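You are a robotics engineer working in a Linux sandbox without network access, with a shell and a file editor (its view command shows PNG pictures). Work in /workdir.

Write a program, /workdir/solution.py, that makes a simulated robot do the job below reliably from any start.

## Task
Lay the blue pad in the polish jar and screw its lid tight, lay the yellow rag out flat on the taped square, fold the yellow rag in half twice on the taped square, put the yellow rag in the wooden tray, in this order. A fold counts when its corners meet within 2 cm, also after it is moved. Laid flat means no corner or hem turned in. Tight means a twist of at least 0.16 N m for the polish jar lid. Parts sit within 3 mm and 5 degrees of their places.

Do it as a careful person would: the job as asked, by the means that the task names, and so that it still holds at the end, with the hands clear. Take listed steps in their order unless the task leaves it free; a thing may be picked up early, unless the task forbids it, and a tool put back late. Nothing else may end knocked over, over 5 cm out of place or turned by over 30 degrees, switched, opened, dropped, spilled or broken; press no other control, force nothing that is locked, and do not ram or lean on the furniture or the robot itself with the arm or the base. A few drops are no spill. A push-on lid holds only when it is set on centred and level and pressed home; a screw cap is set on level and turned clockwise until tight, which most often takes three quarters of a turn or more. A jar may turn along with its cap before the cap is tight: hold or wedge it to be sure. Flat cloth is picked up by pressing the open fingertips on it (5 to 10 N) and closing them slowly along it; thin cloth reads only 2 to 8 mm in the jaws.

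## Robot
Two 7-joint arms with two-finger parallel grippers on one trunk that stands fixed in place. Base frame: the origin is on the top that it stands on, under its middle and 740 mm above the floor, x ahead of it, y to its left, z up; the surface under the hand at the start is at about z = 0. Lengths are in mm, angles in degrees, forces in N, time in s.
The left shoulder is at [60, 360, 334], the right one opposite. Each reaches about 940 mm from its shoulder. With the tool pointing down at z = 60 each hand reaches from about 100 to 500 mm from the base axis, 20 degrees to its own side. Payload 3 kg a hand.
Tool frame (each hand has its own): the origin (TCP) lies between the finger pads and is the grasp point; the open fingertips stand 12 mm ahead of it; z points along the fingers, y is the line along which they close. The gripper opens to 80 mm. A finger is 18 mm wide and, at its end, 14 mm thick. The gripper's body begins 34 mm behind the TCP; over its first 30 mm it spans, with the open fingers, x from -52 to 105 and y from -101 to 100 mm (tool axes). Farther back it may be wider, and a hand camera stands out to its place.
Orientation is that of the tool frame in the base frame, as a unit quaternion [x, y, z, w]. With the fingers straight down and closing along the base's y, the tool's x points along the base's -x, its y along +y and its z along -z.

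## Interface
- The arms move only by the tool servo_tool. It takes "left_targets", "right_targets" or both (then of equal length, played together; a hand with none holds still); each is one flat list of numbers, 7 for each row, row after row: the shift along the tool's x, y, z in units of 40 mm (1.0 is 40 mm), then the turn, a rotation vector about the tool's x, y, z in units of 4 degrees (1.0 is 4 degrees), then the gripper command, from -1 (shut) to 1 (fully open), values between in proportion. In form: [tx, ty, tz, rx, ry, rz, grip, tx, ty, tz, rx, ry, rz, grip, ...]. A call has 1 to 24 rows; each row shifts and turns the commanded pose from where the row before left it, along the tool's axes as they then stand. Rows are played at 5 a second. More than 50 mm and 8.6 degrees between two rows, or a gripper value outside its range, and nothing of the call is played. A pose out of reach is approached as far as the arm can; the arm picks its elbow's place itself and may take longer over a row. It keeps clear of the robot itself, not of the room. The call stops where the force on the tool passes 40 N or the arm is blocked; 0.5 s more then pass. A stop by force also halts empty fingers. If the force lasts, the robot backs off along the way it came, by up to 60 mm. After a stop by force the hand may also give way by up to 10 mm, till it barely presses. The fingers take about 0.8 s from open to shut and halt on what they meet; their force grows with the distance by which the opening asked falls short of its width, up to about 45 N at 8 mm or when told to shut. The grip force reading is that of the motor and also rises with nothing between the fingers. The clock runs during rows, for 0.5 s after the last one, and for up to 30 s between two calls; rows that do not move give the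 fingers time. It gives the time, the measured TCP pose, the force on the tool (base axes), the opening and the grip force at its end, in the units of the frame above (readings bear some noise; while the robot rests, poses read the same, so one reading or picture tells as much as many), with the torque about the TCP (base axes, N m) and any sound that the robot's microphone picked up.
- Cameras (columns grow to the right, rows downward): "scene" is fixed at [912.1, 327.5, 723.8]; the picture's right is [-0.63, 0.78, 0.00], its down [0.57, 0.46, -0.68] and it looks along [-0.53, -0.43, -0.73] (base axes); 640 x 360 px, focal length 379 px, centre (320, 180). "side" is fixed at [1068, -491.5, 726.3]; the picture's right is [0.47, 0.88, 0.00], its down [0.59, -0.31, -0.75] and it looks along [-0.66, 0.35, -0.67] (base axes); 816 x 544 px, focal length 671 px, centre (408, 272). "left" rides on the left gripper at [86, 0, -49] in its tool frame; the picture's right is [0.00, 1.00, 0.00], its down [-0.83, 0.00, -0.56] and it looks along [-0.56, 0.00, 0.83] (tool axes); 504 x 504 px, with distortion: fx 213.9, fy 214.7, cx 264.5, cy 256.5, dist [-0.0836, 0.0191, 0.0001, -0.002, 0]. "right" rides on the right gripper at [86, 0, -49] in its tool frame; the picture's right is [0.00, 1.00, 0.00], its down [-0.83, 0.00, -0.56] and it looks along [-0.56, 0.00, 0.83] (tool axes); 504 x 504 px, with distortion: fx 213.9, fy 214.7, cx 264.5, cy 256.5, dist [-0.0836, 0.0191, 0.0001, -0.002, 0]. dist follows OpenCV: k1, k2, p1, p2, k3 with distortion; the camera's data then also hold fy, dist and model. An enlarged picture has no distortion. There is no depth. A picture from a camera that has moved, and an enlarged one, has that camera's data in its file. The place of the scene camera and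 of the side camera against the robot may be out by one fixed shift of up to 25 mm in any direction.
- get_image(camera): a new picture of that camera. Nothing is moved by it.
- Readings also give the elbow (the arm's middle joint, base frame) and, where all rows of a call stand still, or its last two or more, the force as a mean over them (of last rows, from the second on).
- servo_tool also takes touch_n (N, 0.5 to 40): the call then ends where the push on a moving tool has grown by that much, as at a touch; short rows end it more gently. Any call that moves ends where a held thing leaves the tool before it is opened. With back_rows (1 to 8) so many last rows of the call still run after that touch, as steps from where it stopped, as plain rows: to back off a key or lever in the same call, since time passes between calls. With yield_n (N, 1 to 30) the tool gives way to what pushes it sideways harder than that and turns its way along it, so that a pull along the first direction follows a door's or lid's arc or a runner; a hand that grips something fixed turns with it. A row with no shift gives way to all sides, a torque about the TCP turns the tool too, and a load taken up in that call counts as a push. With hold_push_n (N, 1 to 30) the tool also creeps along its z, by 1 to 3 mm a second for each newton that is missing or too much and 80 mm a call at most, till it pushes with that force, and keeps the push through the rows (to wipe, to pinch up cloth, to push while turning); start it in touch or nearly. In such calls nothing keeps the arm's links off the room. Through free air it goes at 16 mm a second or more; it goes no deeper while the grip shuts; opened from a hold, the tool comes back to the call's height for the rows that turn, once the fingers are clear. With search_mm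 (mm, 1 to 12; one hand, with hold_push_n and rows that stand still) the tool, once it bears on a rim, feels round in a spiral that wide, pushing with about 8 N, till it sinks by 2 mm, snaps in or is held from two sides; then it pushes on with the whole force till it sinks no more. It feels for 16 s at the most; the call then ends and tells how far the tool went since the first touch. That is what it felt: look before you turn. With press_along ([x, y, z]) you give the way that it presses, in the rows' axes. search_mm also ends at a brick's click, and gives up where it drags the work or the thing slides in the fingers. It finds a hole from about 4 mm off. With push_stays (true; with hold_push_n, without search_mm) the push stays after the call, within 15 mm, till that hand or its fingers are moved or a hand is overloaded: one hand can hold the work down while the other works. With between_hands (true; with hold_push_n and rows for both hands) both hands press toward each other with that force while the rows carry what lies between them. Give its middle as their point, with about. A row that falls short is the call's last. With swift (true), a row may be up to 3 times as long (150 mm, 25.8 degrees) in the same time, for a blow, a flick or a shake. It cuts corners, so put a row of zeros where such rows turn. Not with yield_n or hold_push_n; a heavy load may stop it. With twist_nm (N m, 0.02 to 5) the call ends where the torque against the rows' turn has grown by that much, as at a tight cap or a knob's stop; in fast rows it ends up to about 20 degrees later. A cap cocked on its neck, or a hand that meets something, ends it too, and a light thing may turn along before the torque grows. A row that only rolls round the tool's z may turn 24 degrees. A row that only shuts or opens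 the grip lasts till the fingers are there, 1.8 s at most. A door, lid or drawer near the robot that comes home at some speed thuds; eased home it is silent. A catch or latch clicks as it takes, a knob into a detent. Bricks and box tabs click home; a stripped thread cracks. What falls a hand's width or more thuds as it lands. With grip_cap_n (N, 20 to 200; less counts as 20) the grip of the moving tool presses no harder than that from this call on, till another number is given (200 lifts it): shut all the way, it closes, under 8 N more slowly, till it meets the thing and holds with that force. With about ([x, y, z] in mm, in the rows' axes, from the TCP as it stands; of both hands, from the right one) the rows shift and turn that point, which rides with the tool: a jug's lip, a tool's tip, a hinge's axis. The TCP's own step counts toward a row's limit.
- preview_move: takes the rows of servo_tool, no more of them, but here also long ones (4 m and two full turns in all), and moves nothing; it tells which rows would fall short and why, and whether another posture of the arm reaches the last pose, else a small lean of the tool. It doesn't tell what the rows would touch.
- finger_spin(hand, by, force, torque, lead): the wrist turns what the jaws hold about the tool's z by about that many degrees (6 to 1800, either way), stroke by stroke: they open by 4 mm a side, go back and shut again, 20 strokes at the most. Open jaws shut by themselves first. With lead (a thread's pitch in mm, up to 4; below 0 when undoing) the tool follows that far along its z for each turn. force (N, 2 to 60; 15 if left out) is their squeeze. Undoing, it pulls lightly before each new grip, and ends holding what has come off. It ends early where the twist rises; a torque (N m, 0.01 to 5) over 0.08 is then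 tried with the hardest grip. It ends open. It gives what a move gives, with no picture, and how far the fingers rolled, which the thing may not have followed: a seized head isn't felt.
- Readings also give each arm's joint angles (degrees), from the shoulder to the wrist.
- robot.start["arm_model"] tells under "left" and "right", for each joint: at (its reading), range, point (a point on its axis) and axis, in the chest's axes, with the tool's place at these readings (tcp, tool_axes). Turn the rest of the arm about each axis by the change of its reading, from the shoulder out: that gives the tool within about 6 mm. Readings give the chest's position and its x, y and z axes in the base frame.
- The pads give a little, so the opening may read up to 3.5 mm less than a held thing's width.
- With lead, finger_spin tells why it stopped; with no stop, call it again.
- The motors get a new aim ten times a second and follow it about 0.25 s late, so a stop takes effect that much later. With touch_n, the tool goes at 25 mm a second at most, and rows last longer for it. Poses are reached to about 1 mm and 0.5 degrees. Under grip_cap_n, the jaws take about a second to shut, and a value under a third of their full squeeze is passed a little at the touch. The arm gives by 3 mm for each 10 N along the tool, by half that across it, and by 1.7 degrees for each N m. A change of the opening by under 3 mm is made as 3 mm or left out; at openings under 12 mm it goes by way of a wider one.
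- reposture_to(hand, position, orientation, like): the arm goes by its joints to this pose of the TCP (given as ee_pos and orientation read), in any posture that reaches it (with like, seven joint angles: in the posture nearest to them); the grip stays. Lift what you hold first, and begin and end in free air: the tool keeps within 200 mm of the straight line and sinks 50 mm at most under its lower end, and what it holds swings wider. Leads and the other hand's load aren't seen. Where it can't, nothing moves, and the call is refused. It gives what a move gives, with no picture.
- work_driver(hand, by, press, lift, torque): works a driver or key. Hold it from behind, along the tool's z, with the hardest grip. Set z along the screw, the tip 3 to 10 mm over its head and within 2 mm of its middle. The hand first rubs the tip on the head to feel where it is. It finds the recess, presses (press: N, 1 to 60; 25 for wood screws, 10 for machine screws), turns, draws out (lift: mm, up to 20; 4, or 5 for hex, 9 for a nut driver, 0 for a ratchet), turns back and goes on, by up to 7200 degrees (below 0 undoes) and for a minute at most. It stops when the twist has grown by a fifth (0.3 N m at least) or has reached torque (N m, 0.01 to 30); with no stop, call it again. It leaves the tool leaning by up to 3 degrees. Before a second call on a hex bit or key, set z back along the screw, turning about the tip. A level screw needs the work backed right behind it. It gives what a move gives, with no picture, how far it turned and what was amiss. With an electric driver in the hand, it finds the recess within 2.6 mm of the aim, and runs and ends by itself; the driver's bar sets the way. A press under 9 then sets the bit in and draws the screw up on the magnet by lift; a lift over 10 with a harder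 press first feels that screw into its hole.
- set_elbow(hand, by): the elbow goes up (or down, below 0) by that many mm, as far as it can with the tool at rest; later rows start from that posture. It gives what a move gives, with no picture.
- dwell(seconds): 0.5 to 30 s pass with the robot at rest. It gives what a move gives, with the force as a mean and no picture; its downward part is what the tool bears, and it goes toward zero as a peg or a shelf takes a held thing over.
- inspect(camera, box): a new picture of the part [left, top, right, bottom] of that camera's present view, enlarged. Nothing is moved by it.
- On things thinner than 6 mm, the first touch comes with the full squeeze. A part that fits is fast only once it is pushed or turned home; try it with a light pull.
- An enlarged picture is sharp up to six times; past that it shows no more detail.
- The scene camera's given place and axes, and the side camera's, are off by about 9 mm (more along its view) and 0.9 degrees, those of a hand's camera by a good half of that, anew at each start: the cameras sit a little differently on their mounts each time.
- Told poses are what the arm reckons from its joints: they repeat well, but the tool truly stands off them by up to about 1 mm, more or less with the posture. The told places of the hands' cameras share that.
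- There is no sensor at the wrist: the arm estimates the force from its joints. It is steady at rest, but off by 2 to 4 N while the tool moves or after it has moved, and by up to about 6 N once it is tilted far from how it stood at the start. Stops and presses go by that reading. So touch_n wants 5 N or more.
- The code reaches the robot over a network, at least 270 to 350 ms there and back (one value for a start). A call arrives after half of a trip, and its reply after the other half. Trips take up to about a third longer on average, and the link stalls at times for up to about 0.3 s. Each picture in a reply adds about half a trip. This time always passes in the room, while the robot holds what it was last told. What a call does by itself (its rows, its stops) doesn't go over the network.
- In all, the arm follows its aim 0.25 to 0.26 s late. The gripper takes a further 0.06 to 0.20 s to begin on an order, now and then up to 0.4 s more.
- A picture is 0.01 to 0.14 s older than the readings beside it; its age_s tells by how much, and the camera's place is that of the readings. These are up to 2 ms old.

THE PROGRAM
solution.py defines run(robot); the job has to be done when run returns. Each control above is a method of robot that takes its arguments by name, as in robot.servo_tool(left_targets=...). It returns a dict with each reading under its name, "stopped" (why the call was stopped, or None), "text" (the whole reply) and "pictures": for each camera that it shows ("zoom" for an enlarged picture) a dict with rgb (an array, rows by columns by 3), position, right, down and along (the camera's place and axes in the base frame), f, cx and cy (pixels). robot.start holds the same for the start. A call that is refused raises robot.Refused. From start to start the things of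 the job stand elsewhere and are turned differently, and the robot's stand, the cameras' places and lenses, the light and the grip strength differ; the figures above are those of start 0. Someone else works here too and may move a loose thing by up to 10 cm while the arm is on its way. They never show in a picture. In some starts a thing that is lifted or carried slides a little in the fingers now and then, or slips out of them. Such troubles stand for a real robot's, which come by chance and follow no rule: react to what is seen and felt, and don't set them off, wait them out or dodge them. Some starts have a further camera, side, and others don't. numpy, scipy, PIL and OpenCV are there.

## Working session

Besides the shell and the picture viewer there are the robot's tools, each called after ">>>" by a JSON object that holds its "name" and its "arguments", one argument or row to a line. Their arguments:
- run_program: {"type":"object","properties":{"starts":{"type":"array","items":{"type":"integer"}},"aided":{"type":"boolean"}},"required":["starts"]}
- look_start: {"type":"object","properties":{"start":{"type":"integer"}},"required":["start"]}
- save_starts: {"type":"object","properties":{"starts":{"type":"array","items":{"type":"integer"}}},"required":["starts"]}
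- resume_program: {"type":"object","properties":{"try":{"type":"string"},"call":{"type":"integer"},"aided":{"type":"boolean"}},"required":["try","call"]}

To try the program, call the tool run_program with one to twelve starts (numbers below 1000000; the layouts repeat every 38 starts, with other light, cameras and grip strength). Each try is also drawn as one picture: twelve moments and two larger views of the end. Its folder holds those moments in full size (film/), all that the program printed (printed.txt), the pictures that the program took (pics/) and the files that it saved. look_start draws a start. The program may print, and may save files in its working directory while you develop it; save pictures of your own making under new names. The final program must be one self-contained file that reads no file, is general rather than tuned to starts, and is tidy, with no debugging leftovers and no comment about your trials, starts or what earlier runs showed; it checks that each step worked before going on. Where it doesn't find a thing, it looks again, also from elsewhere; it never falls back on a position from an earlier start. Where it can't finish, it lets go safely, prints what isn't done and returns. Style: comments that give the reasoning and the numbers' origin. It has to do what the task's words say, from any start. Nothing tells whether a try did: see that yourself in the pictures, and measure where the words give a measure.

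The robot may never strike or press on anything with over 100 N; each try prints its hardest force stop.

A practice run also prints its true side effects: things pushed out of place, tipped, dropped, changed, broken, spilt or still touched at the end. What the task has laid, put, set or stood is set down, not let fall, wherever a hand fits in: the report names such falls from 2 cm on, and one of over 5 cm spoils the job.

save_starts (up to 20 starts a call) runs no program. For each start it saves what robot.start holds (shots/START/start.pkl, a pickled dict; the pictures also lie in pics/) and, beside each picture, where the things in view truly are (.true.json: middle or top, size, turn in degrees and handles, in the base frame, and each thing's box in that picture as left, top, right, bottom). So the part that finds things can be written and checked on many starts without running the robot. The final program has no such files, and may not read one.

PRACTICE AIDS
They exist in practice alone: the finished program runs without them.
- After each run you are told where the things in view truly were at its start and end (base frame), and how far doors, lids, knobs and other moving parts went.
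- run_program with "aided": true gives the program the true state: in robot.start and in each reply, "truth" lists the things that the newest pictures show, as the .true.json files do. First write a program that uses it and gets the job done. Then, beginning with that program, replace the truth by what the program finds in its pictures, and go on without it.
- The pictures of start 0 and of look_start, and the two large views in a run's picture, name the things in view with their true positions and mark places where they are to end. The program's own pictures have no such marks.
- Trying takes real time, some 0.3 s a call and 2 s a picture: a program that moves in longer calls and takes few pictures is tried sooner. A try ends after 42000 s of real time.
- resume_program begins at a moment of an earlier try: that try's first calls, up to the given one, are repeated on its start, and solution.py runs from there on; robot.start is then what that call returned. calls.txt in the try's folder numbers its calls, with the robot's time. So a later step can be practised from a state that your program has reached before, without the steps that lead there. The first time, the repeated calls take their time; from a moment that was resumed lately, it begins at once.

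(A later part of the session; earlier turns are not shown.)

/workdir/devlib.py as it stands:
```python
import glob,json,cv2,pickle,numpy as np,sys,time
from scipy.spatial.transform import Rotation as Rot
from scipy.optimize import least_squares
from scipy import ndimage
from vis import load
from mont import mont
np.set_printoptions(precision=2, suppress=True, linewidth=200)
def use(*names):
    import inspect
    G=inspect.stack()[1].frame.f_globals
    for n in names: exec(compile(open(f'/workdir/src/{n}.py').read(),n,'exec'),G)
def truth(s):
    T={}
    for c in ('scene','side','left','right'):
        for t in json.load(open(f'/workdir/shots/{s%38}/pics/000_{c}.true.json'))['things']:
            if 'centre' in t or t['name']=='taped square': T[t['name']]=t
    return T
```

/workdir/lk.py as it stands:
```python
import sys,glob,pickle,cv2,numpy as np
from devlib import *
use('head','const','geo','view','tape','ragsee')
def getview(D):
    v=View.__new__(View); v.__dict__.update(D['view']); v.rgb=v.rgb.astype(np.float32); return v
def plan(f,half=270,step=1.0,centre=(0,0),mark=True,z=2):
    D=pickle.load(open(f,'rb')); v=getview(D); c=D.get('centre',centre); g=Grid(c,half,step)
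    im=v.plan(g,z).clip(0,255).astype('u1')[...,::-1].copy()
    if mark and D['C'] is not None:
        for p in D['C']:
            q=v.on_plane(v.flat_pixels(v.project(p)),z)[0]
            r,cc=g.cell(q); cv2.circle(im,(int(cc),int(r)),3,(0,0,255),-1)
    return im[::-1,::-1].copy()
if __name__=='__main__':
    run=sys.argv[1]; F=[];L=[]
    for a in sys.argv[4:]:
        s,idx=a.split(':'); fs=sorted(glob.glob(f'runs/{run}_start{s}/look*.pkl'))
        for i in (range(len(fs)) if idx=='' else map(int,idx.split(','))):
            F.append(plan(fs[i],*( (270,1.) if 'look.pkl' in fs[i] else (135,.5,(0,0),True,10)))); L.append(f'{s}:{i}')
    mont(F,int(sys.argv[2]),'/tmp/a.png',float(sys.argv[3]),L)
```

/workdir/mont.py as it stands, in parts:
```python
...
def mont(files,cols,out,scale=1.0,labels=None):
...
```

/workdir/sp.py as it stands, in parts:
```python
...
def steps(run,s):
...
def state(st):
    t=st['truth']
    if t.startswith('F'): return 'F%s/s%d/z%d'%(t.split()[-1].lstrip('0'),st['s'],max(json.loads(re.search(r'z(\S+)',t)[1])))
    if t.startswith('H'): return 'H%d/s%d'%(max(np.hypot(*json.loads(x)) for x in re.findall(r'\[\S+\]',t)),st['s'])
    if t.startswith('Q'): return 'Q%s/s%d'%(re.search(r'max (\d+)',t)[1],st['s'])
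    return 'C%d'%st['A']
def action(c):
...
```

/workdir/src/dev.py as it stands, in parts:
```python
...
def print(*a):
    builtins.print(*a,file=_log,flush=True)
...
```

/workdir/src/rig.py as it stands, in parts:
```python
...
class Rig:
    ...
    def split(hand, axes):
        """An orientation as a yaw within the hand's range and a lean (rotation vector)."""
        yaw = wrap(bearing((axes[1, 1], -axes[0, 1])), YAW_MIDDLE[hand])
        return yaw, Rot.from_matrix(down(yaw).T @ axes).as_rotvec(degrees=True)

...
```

View /tmp/a.png

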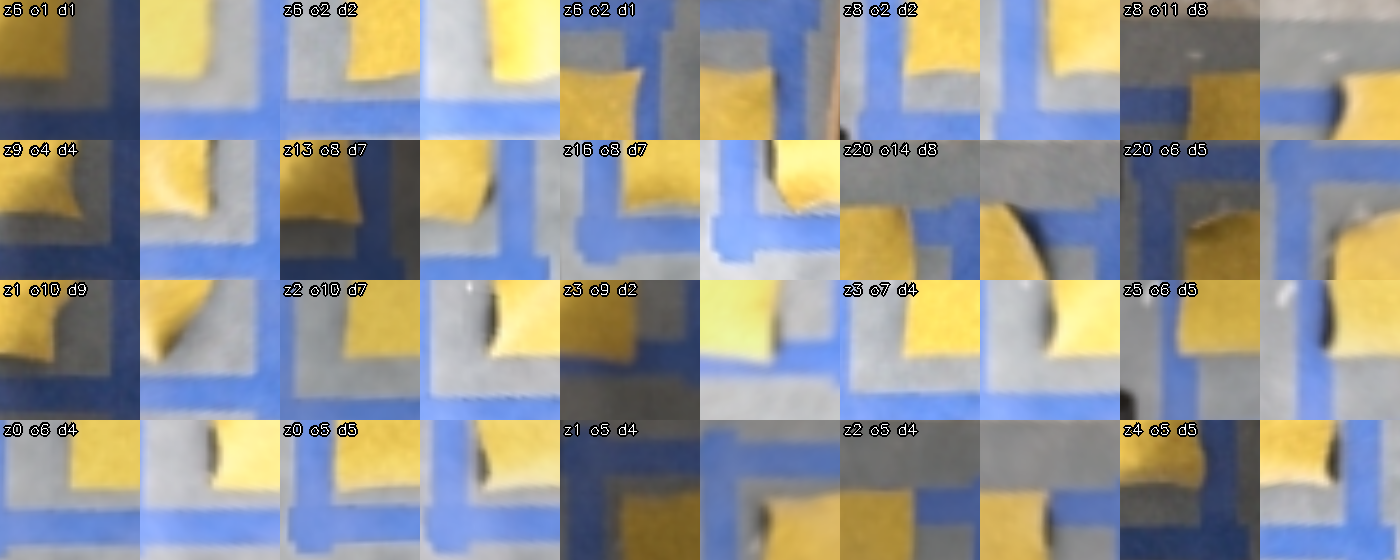

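```bash
cd /workdir; sed -n '/L379/,$p' runs/042_start110/log.txt >/dev/null; awk '/JAR DONE/{f=1} f' runs/042_start110/log.txt | cut -c1-210 | sed -n 20,120p
```

```text
  grips [144,210,-132] [-167,181,-40]
   pinch z12.8 w1.8 w2.1
  taut 316 F3 w1.8 1.8 > 1.8 1.8
    repost l [38,-33,-26,153,-16,58,-36] [20,-30,-8,153,-5,57,-45]
    repost r [41,9,5,105,-21,89,-40] [24,10,23,105,-24,90,-38]
SEEN t314 [376,330,367,330] s9 A123.0 | F [372,332,373,334] z[1,1,1,1] mid[9,-22] top 11 1.00
  gaps [10,3,5,2] z [1,1,1,1]
  STEP open_up stalls 1 ext 211
  cost 28
  grips [196,117,-139] [-156,149,-48]
   pinch z12.8 w1.5 w1.8
  taut 379 F3 w1.5 1.8 > 1.5 1.8
    repost l [35,-32,-23,153,-14,59,-37] [20,-30,-8,153,-5,57,-45]
    repost r [52,10,-7,104,-20,88,-41] [24,10,23,105,-24,90,-38]
SEEN t364 [333,370,335,370] s7 A124.1 | F [336,375,336,375] z[1,1,1,2] mid[-1,12] top 9 1.00
  gaps [5,0,1,9] z [1,1,2,1]
  STEP fold_first stalls 2 ext 207
   pinch z12.8 w0.9 w3.0
  w1 52
    repost r [54,9,-9,105,-20,88,-41] [24,10,23,105,-24,90,-38]
SEEN t412 [238,144,217,183] s14 A36.8 | C [[204,-66],[205,-74],[75,68],[3,-155]] top 66 0.31
  STEP open_up stalls 0 ext 206
  shake right [20,-119]
   pinch z13.0 w3.0
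  trail w2.7
SEEN t446 [420,261,241,70] s54 A59.6 | C [[-84,-89],[91,-54],[-40,-129],[-303,114]] top 31 0.50
  STEP open_up stalls 0 ext 293
  cost 37
  grips [-286,112,-23] [-37,-115,96]
   pinch z12.8 w2.7 w3.0
  taut 346 F3 w2.7 3.3 > 2.7 3.0
SEEN t482 [9,480,29,491] s192 A60.3 | C [[130,-240],[-175,159],[-175,159],[-171,-179]] top 28 0.50
  STEP open_up stalls 0 ext 242
  cost 125
  grips [-166,141,-53] [-172,-111,13]
   pinch z12.8 w3.0 w2.1
  taut 278 F3 w3.3 2.1 > 3.0 2.1
    repost l [-102,60,121,149,-49,79,-9] [20,-30,-8,153,-5,57,-45]
    repost r [-68,-31,101,106,4,85,-60] [24,10,23,105,-24,90,-38]
SEEN t533 [20,465,29,468] s185 A55.6 | C [[121,-236],[-184,144],[-184,144],[-160,-175]] top 39 0.47
  STEP open_up stalls 1 ext 239
  cost 86
  grips [-171,127,-34] [-107,-184,66]
    cut 547 stopped in row 17 (right hand): the force on the tool passed its limit at 40 N (the readings are from after the stop); the commanded pose is now the m [43,26,9,143,-22,11,39] [6,18,-1,166,-3,-4,-58]
    cut 552 stopped in row 15 (right hand): the force on the tool passed its limit at 40 N (the readings are from after the stop); the commanded pose is now the m [43,26,9,144,-22,11,39] [6,18,0,167,-3,-4,-57]
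   pinch z14.4 w3.0 w3.9
  taut 339 F1 w3.0 4.2 > 3.0 3.9
SEEN t586 [15,364,222,458] s25 A46.3 | C [[22,-227],[-181,179],[-181,179],[-196,-162]] top 55 0.38
  STEP open_up stalls 2 ext 241
  shake left [-166,-169]
   pinch z13.0 w4.8
    cut 610 reach left hand out of reach, approached as far as the arm can: row 8 (row 8: the arm would meet the other arm; short by 26.0 mm and 0.0 degrees) [50,38,25,83,-18,63,-60]
  trail w4.5
SEEN t618 [133,198,157,112] s46 A20.4 | C [[-186,-197],[-244,-28],[-244,-28],[-176,-162]] top 93 0.17
  STEP open_up stalls 0 ext 239
  cost 64
  grips [-228,-42,-28] [-139,-223,81]
    cut 627 reach right hand out of reach, approached as far as the arm can: row 2 (row 2: joint 4 at its end (1 is at the shoulder); short by 8.0 mm and 0.0 degr [46,33,24,120,-25,31,60] [80,-2,-87,174,-20,7,-
    cut 629 reach right hand out of reach, approached as far as the arm can: row 1 (row 1: joint 4 at its end (1 is at the shoulder); short by 14.0 mm and 0.0 deg [46,35,23,120,-26,30,61] [87,-2,-94,174,-21,7,-
    cut 630 reach right hand out of reach, approached as far as the arm can: row 1 (row 1: joint 4 at its end (1 is at the shoulder); short by 14.0 mm and 0.0 deg [47,36,22,119,-27,30,61] [87,-2,-94,174,-21,7,-
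    cut 631 reach right hand out of reach, approached as far as the arm can: row 1 (row 1: joint 4 at its end (1 is at the shoulder); short by 14.0 mm and 0.0 deg [47,36,22,119,-27,29,62] [87,-2,-94,174,-21,7,-
   pinch z15.2 w0.0 w0.0
    cut 634 reach right hand out of reach, approached as far as the arm can: row 1 (row 1: joint 4 at its end (1 is at the shoulder); short by 8.0 mm and 0.0 degr [45,34,24,119,-25,31,59] [112,-3,-119,173,-24,6
    cut 636 reach right hand out of reach, approached as far as the arm can: row 1 (row 1: the arm would meet the robot's body; short by 14.0 mm and 0.0 degrees) [46,35,23,118,-26,30,59] [112,-3,-119,173,-24,6,
    cut 637 reach right hand out of reach, approached as far as the arm can: row 1 (row 1: the arm would meet the robot's body; short by 14.0 mm and 0.0 degrees) [46,37,22,118,-26,30,60] [112,-3,-119,173,-24,6,
    cut 638 reach right hand out of reach, approached as far as the arm can: row 1 (row 1: the arm would meet the robot's body; short by 14.0 mm and 0.0 degrees) [47,37,22,118,-27,30,60] [112,-3,-119,173,-24,6,
   pinch z14.5 w0.0 w0.0
    cut 641 reach right hand out of reach, approached as far as the arm can: row 1 (row 1: joint 4 at its end (1 is at the shoulder); short by 14.0 mm and 0.0 deg [45,35,23,118,-24,32,58] [87,-2,-91,174,-16,7,-
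    cut 643 reach right hand out of reach, approached as far as the arm can: row 1 (row 1: joint 4 at its end (1 is at the shoulder); short by 14.0 mm and 0.0 deg [46,36,22,117,-25,31,58] [102,-2,-105,174,-15,6
    cut 644 reach right hand out of reach, approached as far as the arm can: row 1 (row 1: the arm would meet the robot's body; short by 14.0 mm and 0.0 degrees) [46,37,22,116,-26,31,59] [103,-2,-107,174,-16,6,
    cut 649 stopped in row 17 (right hand): the force on the tool passed its limit at 42 N (the readings are from after the stop); the commanded pose is now the m [48,41,20,115,-28,28,60] [129,-23,-147,161,-88,
   pinch z13.8 w3.3 w4.2
    cut 652 reach right hand out of reach, approached as far as the arm can: row 1 (row 1: the arm would meet the robot's body; short by 6.0 mm and 0.0 degrees) [46,36,22,117,-25,31,59] [117,-17,-134,166,-76,13
  taut 172 F0 w3.3 4.2 LOST
    cut 658 reach right hand out of reach, approached as far as the arm can: row 1 (row 1: the arm would meet the robot's body; short by 30.0 mm and 0.0 degrees) [117,-17,-134,166,-76,13,-24]
  trail w4.2
    cut 662 reach right hand out of reach, approached as far as the arm can: row 5 (row 5: joint 4 at its end (1 is at the shoulder); short by 20.0 mm and 0.0 deg [122,-2,-124,174,-14,6,-69]
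    repost l [6,-30,4,154,3,56,-51] [20,-30,-8,153,-5,57,-45]
    repost r [114,35,-83,106,8,85,-64] [24,10,23,105,-24,90,-38]
SEEN t671 [108,177,153,147] s44 A20.0 | C [[-180,-193],[-241,-12],[-241,-12],[-184,-145]] top 81 0.18
  STEP open_up stalls 0 ext 239
  cost 62
  grips [-228,-22,-15] [-141,-217,61]
    cut 680 reach right hand out of reach, approached as far as the arm can: row 2 (row 2: joint 4 at its end (1 is at the shoulder); short by 13.0 mm and 0.0 deg [48,30,20,124,-22,29,70] [67,-3,-72,174,-19,8,-
    cut 681 reach right hand out of reach, approached as far as the arm can: row 1 (row 1: joint 4 at its end (1 is at the shoulder); short by 13.0 mm and 0.0 deg [48,32,20,124,-23,28,71] [84,-2,-89,174,-19,7,-
    cut 683 reach right hand out of reach, approached as far as the arm can: row 1 (row 1: joint 4 at its end (1 is at the shoulder); short by 14.0 mm and 0.0 deg [49,33,19,124,-23,27,71] [87,-2,-91,174,-16,6,-
    cut 684 reach right hand out of reach, approached as far as the arm can: row 1 (row 1: joint 4 at its end (1 is at the shoulder); short by 15.0 mm and 0.0 deg [49,34,19,123,-24,26,71] [87,-2,-91,174,-16,6,-
   pinch z15.2 w0.0 w0.0
    cut 687 reach right hand out of reach, approached as far as the arm can: row 1 (row 1: joint 4 at its end (1 is at the shoulder); short by 9.0 mm and 0.0 degr [47,31,20,123,-22,29,69] [99,-2,-103,174,-17,6,
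    cut 688 reach right hand out of reach, approached as far as the arm can: row 1 (row 1: the arm would meet the robot's body; short by 15.0 mm and 0.0 degrees) [48,33,19,123,-22,28,70] [100,-2,-104,174,-17,6,
    cut 689 reach right hand out of reach, approached as far as the arm can: row 1 (row 1: the arm would meet the robot's body; short by 14.0 mm and 0.0 degrees) [48,34,19,122,-23,27,70] [100,-2,-104,174,-17,6,
    cut 691 reach right hand out of reach, approached as far as the arm can: row 1 (row 1: the arm would meet the robot's body; short by 14.0 mm and 0.0 degrees) [49,34,18,122,-23,27,70] [100,-2,-104,174,-17,6,
   pinch z14.5 w0.0 w0.0
    cut 694 reach right hand out of reach, approached as far as the arm can: row 1 (row 1: the arm would meet the robot's body; short by 13.0 mm and 0.0 degrees) [47,32,20,122,-21,29,68] [88,-2,-91,174,-18,6,-4
    cut 695 reach right hand out of reach, approached as far as the arm can: row 1 (row 1: joint 4 at its end (1 is at the shoulder); short by 14.0 mm and 0.0 deg [48,33,19,122,-22,28,69] [98,-2,-101,174,-18,6,
    cut 696 reach right hand out of reach, approached as far as the arm can: row 1 (row 1: joint 4 at its end (1 is at the shoulder); short by 15.0 mm and 0.0 deg [48,34,18,121,-23,28,69] [100,-2,-103,174,-18,6
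    cut 697 reach right hand out of reach, approached as far as the arm can: row 1 (row 1: the arm would meet the robot's body; short by 14.0 mm and 0.0 degrees) [48,35,18,121,-23,27,70] [100,-2,-104,174,-18,6,
   pinch z13.8 w0.0 w0.0
    cut 700 reach right hand out of reach, approached as far as the arm can: row 1 (row 1: joint 4 at its end (1 is at the shoulder); short by 12.0 mm and 0.0 deg [48,34,19,121,-22,28,69] [85,-2,-88,173,-17,7,-
    repost r [82,12,-40,105,-15,86,-45] [24,10,23,105,-24,90,-38]
SEEN t707 [106,177,151,149] s40 A20.0 | C [[-180,-193],[-241,-12],[-241,-12],[-184,-145]] top 81 0.18
```

```bash
cd /workdir; ls runs/042_start110/look*_look.pkl | head -20; python - <<'EOF'
import glob,sys
sys.path.insert(0,'/workdir')
from lk import *
fs=sorted(glob.glob('/workdir/runs/042_start110/look*_look.pkl'))
F=[plan(f,330,1.6) for f in fs[4:19]]
mont(F,5,'/tmp/a.png',.75,[f[-15:-9] for f in fs[4:19]])
EOF
```

```text
runs/042_start110/look00_look.pkl
runs/042_start110/look01_look.pkl
runs/042_start110/look02_look.pkl
runs/042_start110/look05_look.pkl
runs/042_start110/look08_look.pkl
runs/042_start110/look11_look.pkl
runs/042_start110/look12_look.pkl
runs/042_start110/look13_look.pkl
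runs/042_start110/look14_look.pkl
runs/042_start110/look15_look.pkl
runs/042_start110/look16_look.pkl
runs/042_start110/look17_look.pkl
runs/042_start110/look18_look.pkl
runs/042_start110/look19_look.pkl
runs/042_start110/look20_look.pkl
runs/042_start110/look21_look.pkl
runs/042_start110/look22_look.pkl
runs/042_start110/look23_look.pkl
runs/042_start110/look24_look.pkl
runs/042_start110/look25_look.pkl
```

View /tmp/a.png

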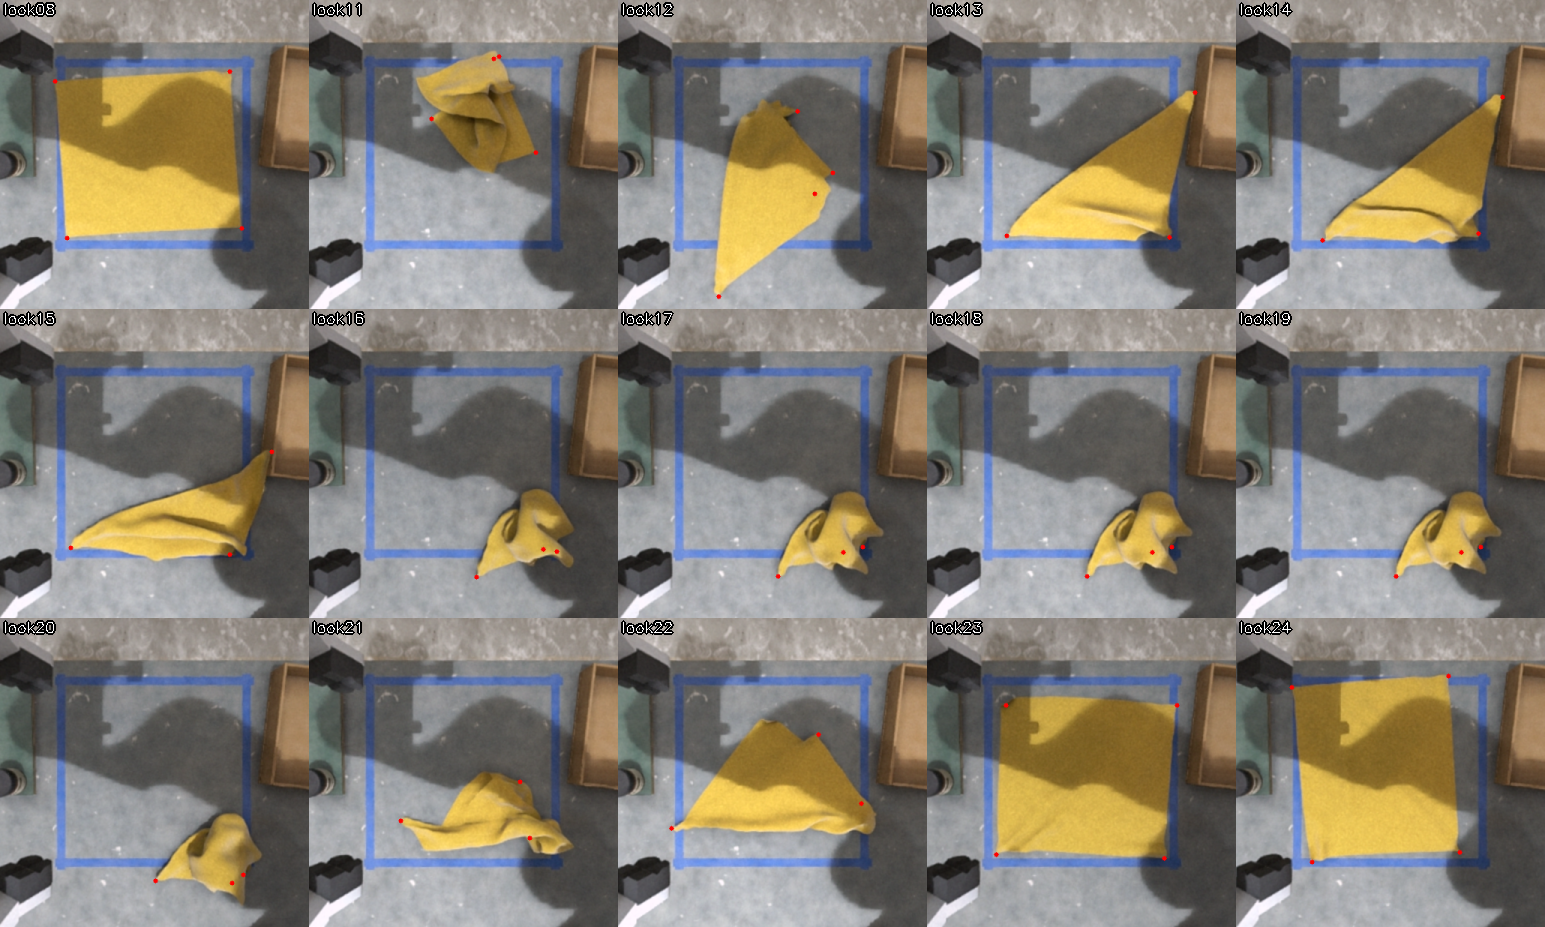

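```bash
cd /workdir; python - <<'EOF'
import glob,sys,re,collections
sys.path.insert(0,'/workdir')
from lk import *
fs=sorted(glob.glob('/workdir/runs/042_start110/look*_look.pkl'))
F=[plan(f,250,.9) for f in fs[17:32]]
mont(F,5,'/tmp/a.png',.6,[f[-15:-9] for f in fs[17:32]])
import sp
W=collections.defaultdict(list)
for d in sorted(glob.glob('runs/03[4-9]_start*')+glob.glob('runs/04[0-2]_start*')):
    run,s=d[5:8],d.split('start')[1]
    try: S=sp.steps(run,s)
    except Exception: continue
    for c in S:
        try: a=sp.action(c); st=sp.state(c['after'])
        except Exception: continue
        P=[l for l in c['lines'] if l.startswith('pinch')]
        w=[float(x) for l in P for x in re.findall(r'w([\d.]+)',l) if float(x)>.8]
        if not w: continue
        if a.startswith('fold1'): W['fold1'].append((min(w),st))
        elif a[0] in 'xLRnf' and not a.startswith('fold'): W['spread'].append((min(w),'LOST' in a))
print(sorted(W['fold1'])[:30],len(W['fold1']))
b=collections.Counter((w,l) for w,l in W['spread'])
print([(w,b[w,True],b[w,False]) for w in sorted({w for w,_ in b})])
EOF
```

```text
[(0.9, 'C36'), (1.3, 'H20/s12'), (1.6, 'H13/s11'), (1.9, 'H7/s4'), (2.0, 'H10/s10'), (2.0, 'H6/s12'), (2.2, 'H6/s11'), (2.3, 'H29/s4'), (2.3, 'H3/s3'), (2.3, 'H9/s5'), (2.4, 'H3/s4'), (2.4, 'H6/s3'), (2.4, 'H6/s6'), (2.5, 'H5/s4'), (2.5, 'H6/s5'), (2.5, 'H8/s4'), (2.5, 'H8/s5'), (2.6, 'H24/s13'), (2.6, 'H3/s2'), (2.6, 'H8/s3'), (2.7, 'H10/s5'), (2.7, 'H3/s3'), (2.8, 'H9/s5'), (2.9, 'H11/s5'), (2.9, 'H13/s11'), (2.9, 'H3/s2'), (2.9, 'H3/s2'), (2.9, 'H9/s5'), (3.0, 'H3/s4'), (3.0, 'H7/s3')] 30
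[(0.9, 0, 1), (1.0, 0, 2), (1.1, 0, 4), (1.2, 0, 2), (1.3, 0, 10), (1.4, 1, 4), (1.5, 1, 7), (1.6, 2, 22), (1.7, 1, 22), (1.8, 2, 45), (1.9, 3, 49), (2.0, 0, 42), (2.1, 1, 14), (2.2, 3, 20), (2.3, 0, 20), (2.4, 0, 21), (2.5, 1, 19), (2.6, 0, 4), (2.7, 1, 7), (2.8, 0, 3), (2.9, 0, 1), (3.0, 0, 4), (3.1, 0, 1), (3.2, 1, 1), (3.3, 1, 0), (3.4, 0, 2), (3.6, 0, 1)]
```

View /tmp/a.png

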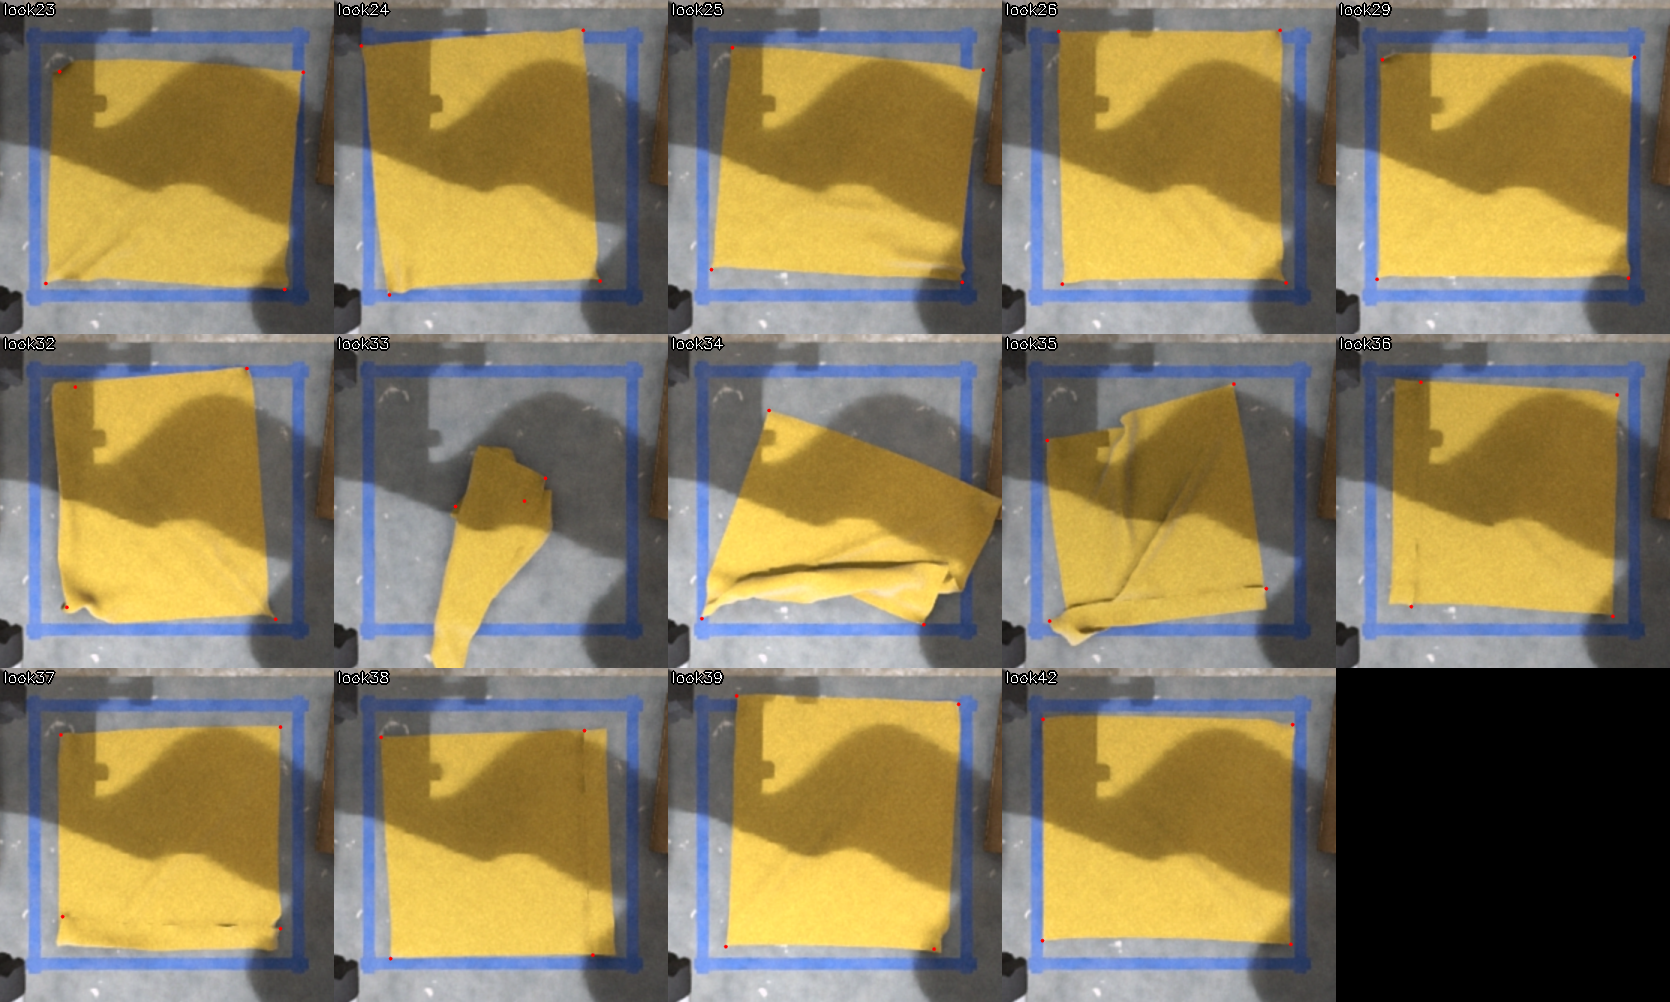

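```bash
cd /workdir; cat runs/044_start*/log.txt | cut -c1-170; grep -h -E "stroke" runs/042_start10[0-5]/log.txt | cut -c1-100; awk '/JAR DONE/{exit} {print}' runs/042_start109/log.txt | cut -c1-130 | head -24
```

```text
start [443.7,184.5,63.3] yaw-250 F[0,-1,0] M0.16 lid [444.0, 185.0, 60.0] 121.0 jar 2.0 0 rel 119.0
up [443.8,184.8,85.9] yaw54 F[0,1,2] M0.01 lid [444.0, 185.0, 60.0] 121.0 jar 2.0 0 rel 119.0
near [443.8,184.7,79.2] yaw55 F[0,1,5] M0.04 lid [445.0, 185.0, 60.0] 121.0 jar 2.0 0 rel 119.0
 pressed [444.0,184.6,79.1] yaw55 F[-2,2,10] M0.02 lid [445.0, 185.0, 60.0] 121.0 jar 2.0 0 rel 119.0
push 10 [444.2,184.5,79.1] yaw-14 F[1,-1,9] M-0.06 lid [445.0, 184.0, 60.0] 51.0 jar -67.0 0 rel 118.0
 pressed [444.5,184.4,78.8] yaw-14 F[-2,-1,20] M-0.06 lid [445.0, 184.0, 59.0] 51.0 jar -67.0 0 rel 118.0
push 20 [446.1,183.6,78.9] yaw-84 F[0,0,22] M0.04 lid [446.0, 183.0, 59.0] -19.0 jar -137.0 0 rel 118.0
 pressed [446.2,183.8,78.8] yaw-84 F[-1,-1,27] M-0.02 lid [446.0, 183.0, 59.0] -19.0 jar -137.0 0 rel 118.0
push 27 [446.2,183.7,78.7] yaw-154 F[-1,0,28] M-0.09 lid [446.0, 184.0, 59.0] -89.0 jar 158.0 0 rel 113.0
 pressed [446.1,183.8,78.7] yaw-154 F[1,0,25] M-0.18 lid [446.0, 184.0, 59.0] -89.0 jar 158.0 0 rel 113.0
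push 27 [446.5,183.3,78.6] yaw-224 F[-1,-1,28] M0.11 lid [447.0, 184.0, 59.0] -159.0 jar 88.0 0 rel 113.0
end [443.7,184.3,129.7] yaw-224 F[0,0,-1] M-0.12 lid [446.0, 184.0, 60.0] -159.0 jar 88.0 0 rel 113.0
  stroke t110 [-34.9,322.6,68.0] F[-3,0,20] M0.09 w52.8 g22 
  stroke t126 [-34.2,323.1,64.3] F[1,1,20] M0.13 w52.2 g22 
  stroke t138 [-33.2,323.2,46.3] F[0,0,3] M0.02 w51.2 g22 
  stroke t110 [-7.7,304.9,69.0] F[-2,-1,22] M0.21 w52.1 g30 
  stroke t125 [-8.0,305.2,66.6] F[0,0,20] M0.37 w52.7 g31 
  stroke t136 [-5.8,304.2,69.1] F[1,-2,30] M0.28 w52.1 g30 
  stroke t125 [-17.1,293.5,67.6] F[-2,3,20] M0.09 w52.8 g24 
  stroke t140 [-16.8,292.0,62.7] F[-1,2,20] M0.10 w52.2 g23 
  stroke t153 [-14.9,289.8,60.6] F[-1,-5,31] M0.16 w53.4 g24 
  stroke t100 [4.6,299.2,65.2] F[0,-1,19] M0.15 w52.9 g20 
  stroke t115 [4.6,299.6,65.0] F[1,-1,20] M0.26 w52.2 g20 
  stroke t125 [7.0,297.7,61.6] F[-1,0,7] M0.20 w53.3 g20 
  stroke t110 [-23.8,320.3,68.7] F[-3,4,18] M0.17 w52.7 g35 
  stroke t126 [-22.7,318.9,68.3] F[1,1,0] M0.15 w52.1 g36 
  stroke t136 [-19.7,317.2,70.1] F[0,1,2] M0.15 w52.4 g36 
  stroke t110 [-42.0,315.3,67.9] F[1,-1,22] M-0.02 w52.9 g21 
  stroke t124 [-42.3,315.9,65.4] F[2,-1,20] M-0.02 w52.4 g22 
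  stroke t136 [-40.3,315.0,68.1] F[2,-1,28] M0.18 w52.9 g21 
VAR tmax=1500 st=3.3 tn=7 sh=2 gap=11
SAW t31 jar [25.1,300.2,64.9] t1 fit 0.54 err [-0.1,-0.2,1.4] t0
SAW t42 pad [104.4,292.4,29.5] t1 fit 0.51 err [-0.3,-0.0,1.5] t0
   last look pad 0.59 of 0.51
  gripped t57 [103.9,292.0,34.3] F[0,-1,1] M0.01 w26.2 g8 
   last look jar 0.60 of 0.54
  laid t69 [24.2,299.9,136.7] F[3,0,0] M0.02 w41.8 g0 
SAW t77 jar [22.7,300.8,64.7] t0 fit 0.55 err [-0.2,0.4,1.2] t0
SAW t88 pad [26.8,300.6,70.2] t21 fit 0.47 err [3.0,-3.3,-60.2] t2
   last look pad 0.39 of 0.47
  gripped t99 [28.1,300.2,73.9] F[-1,0,0] M0.25 w23.9 g0 
SAW t113 jar [0.5,298.3,64.5] t1 fit 0.54 err [-0.6,-0.6,1.0] t0
SAW t123 pad [-2.4,292.9,56.2] t32 fit 0.41 err [-63.2,-13.4,29.5] t180
   last look pad 0.35 of 0.41
  gripped t136 [2.3,303.6,76.0] F[0,-2,-1] M-0.01 w52.1 g0 
SAW t149 jar [0.4,293.4,64.5] t0 fit 0.53 err [0.5,-0.3,1.0] t0
SAW t159 pad [-1.0,289.7,70.1] t18 fit 0.44 err [-59.0,-10.6,42.4] t180
   last look pad 0.44 of 0.44
  gripped t174 [-0.5,289.4,74.6] F[2,1,0] M-0.06 w23.9 g0 
SAW t187 jar [0.4,303.8,64.2] t1 fit 0.61 err [-0.1,0.3,0.7] t0
SAW t197 pad [1.3,304.5,70.5] t11 fit 0.40 err [-58.9,1.1,42.7] t180
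   last look pad 0.35 of 0.40
  gripped t209 [2.0,305.1,74.7] F[0,-1,-2] M0.05 w23.9 g0 
SAW t223 jar [-40.4,303.6,57.8] t16 fit 0.50 err [-0.3,0.2,1.3] t16
```

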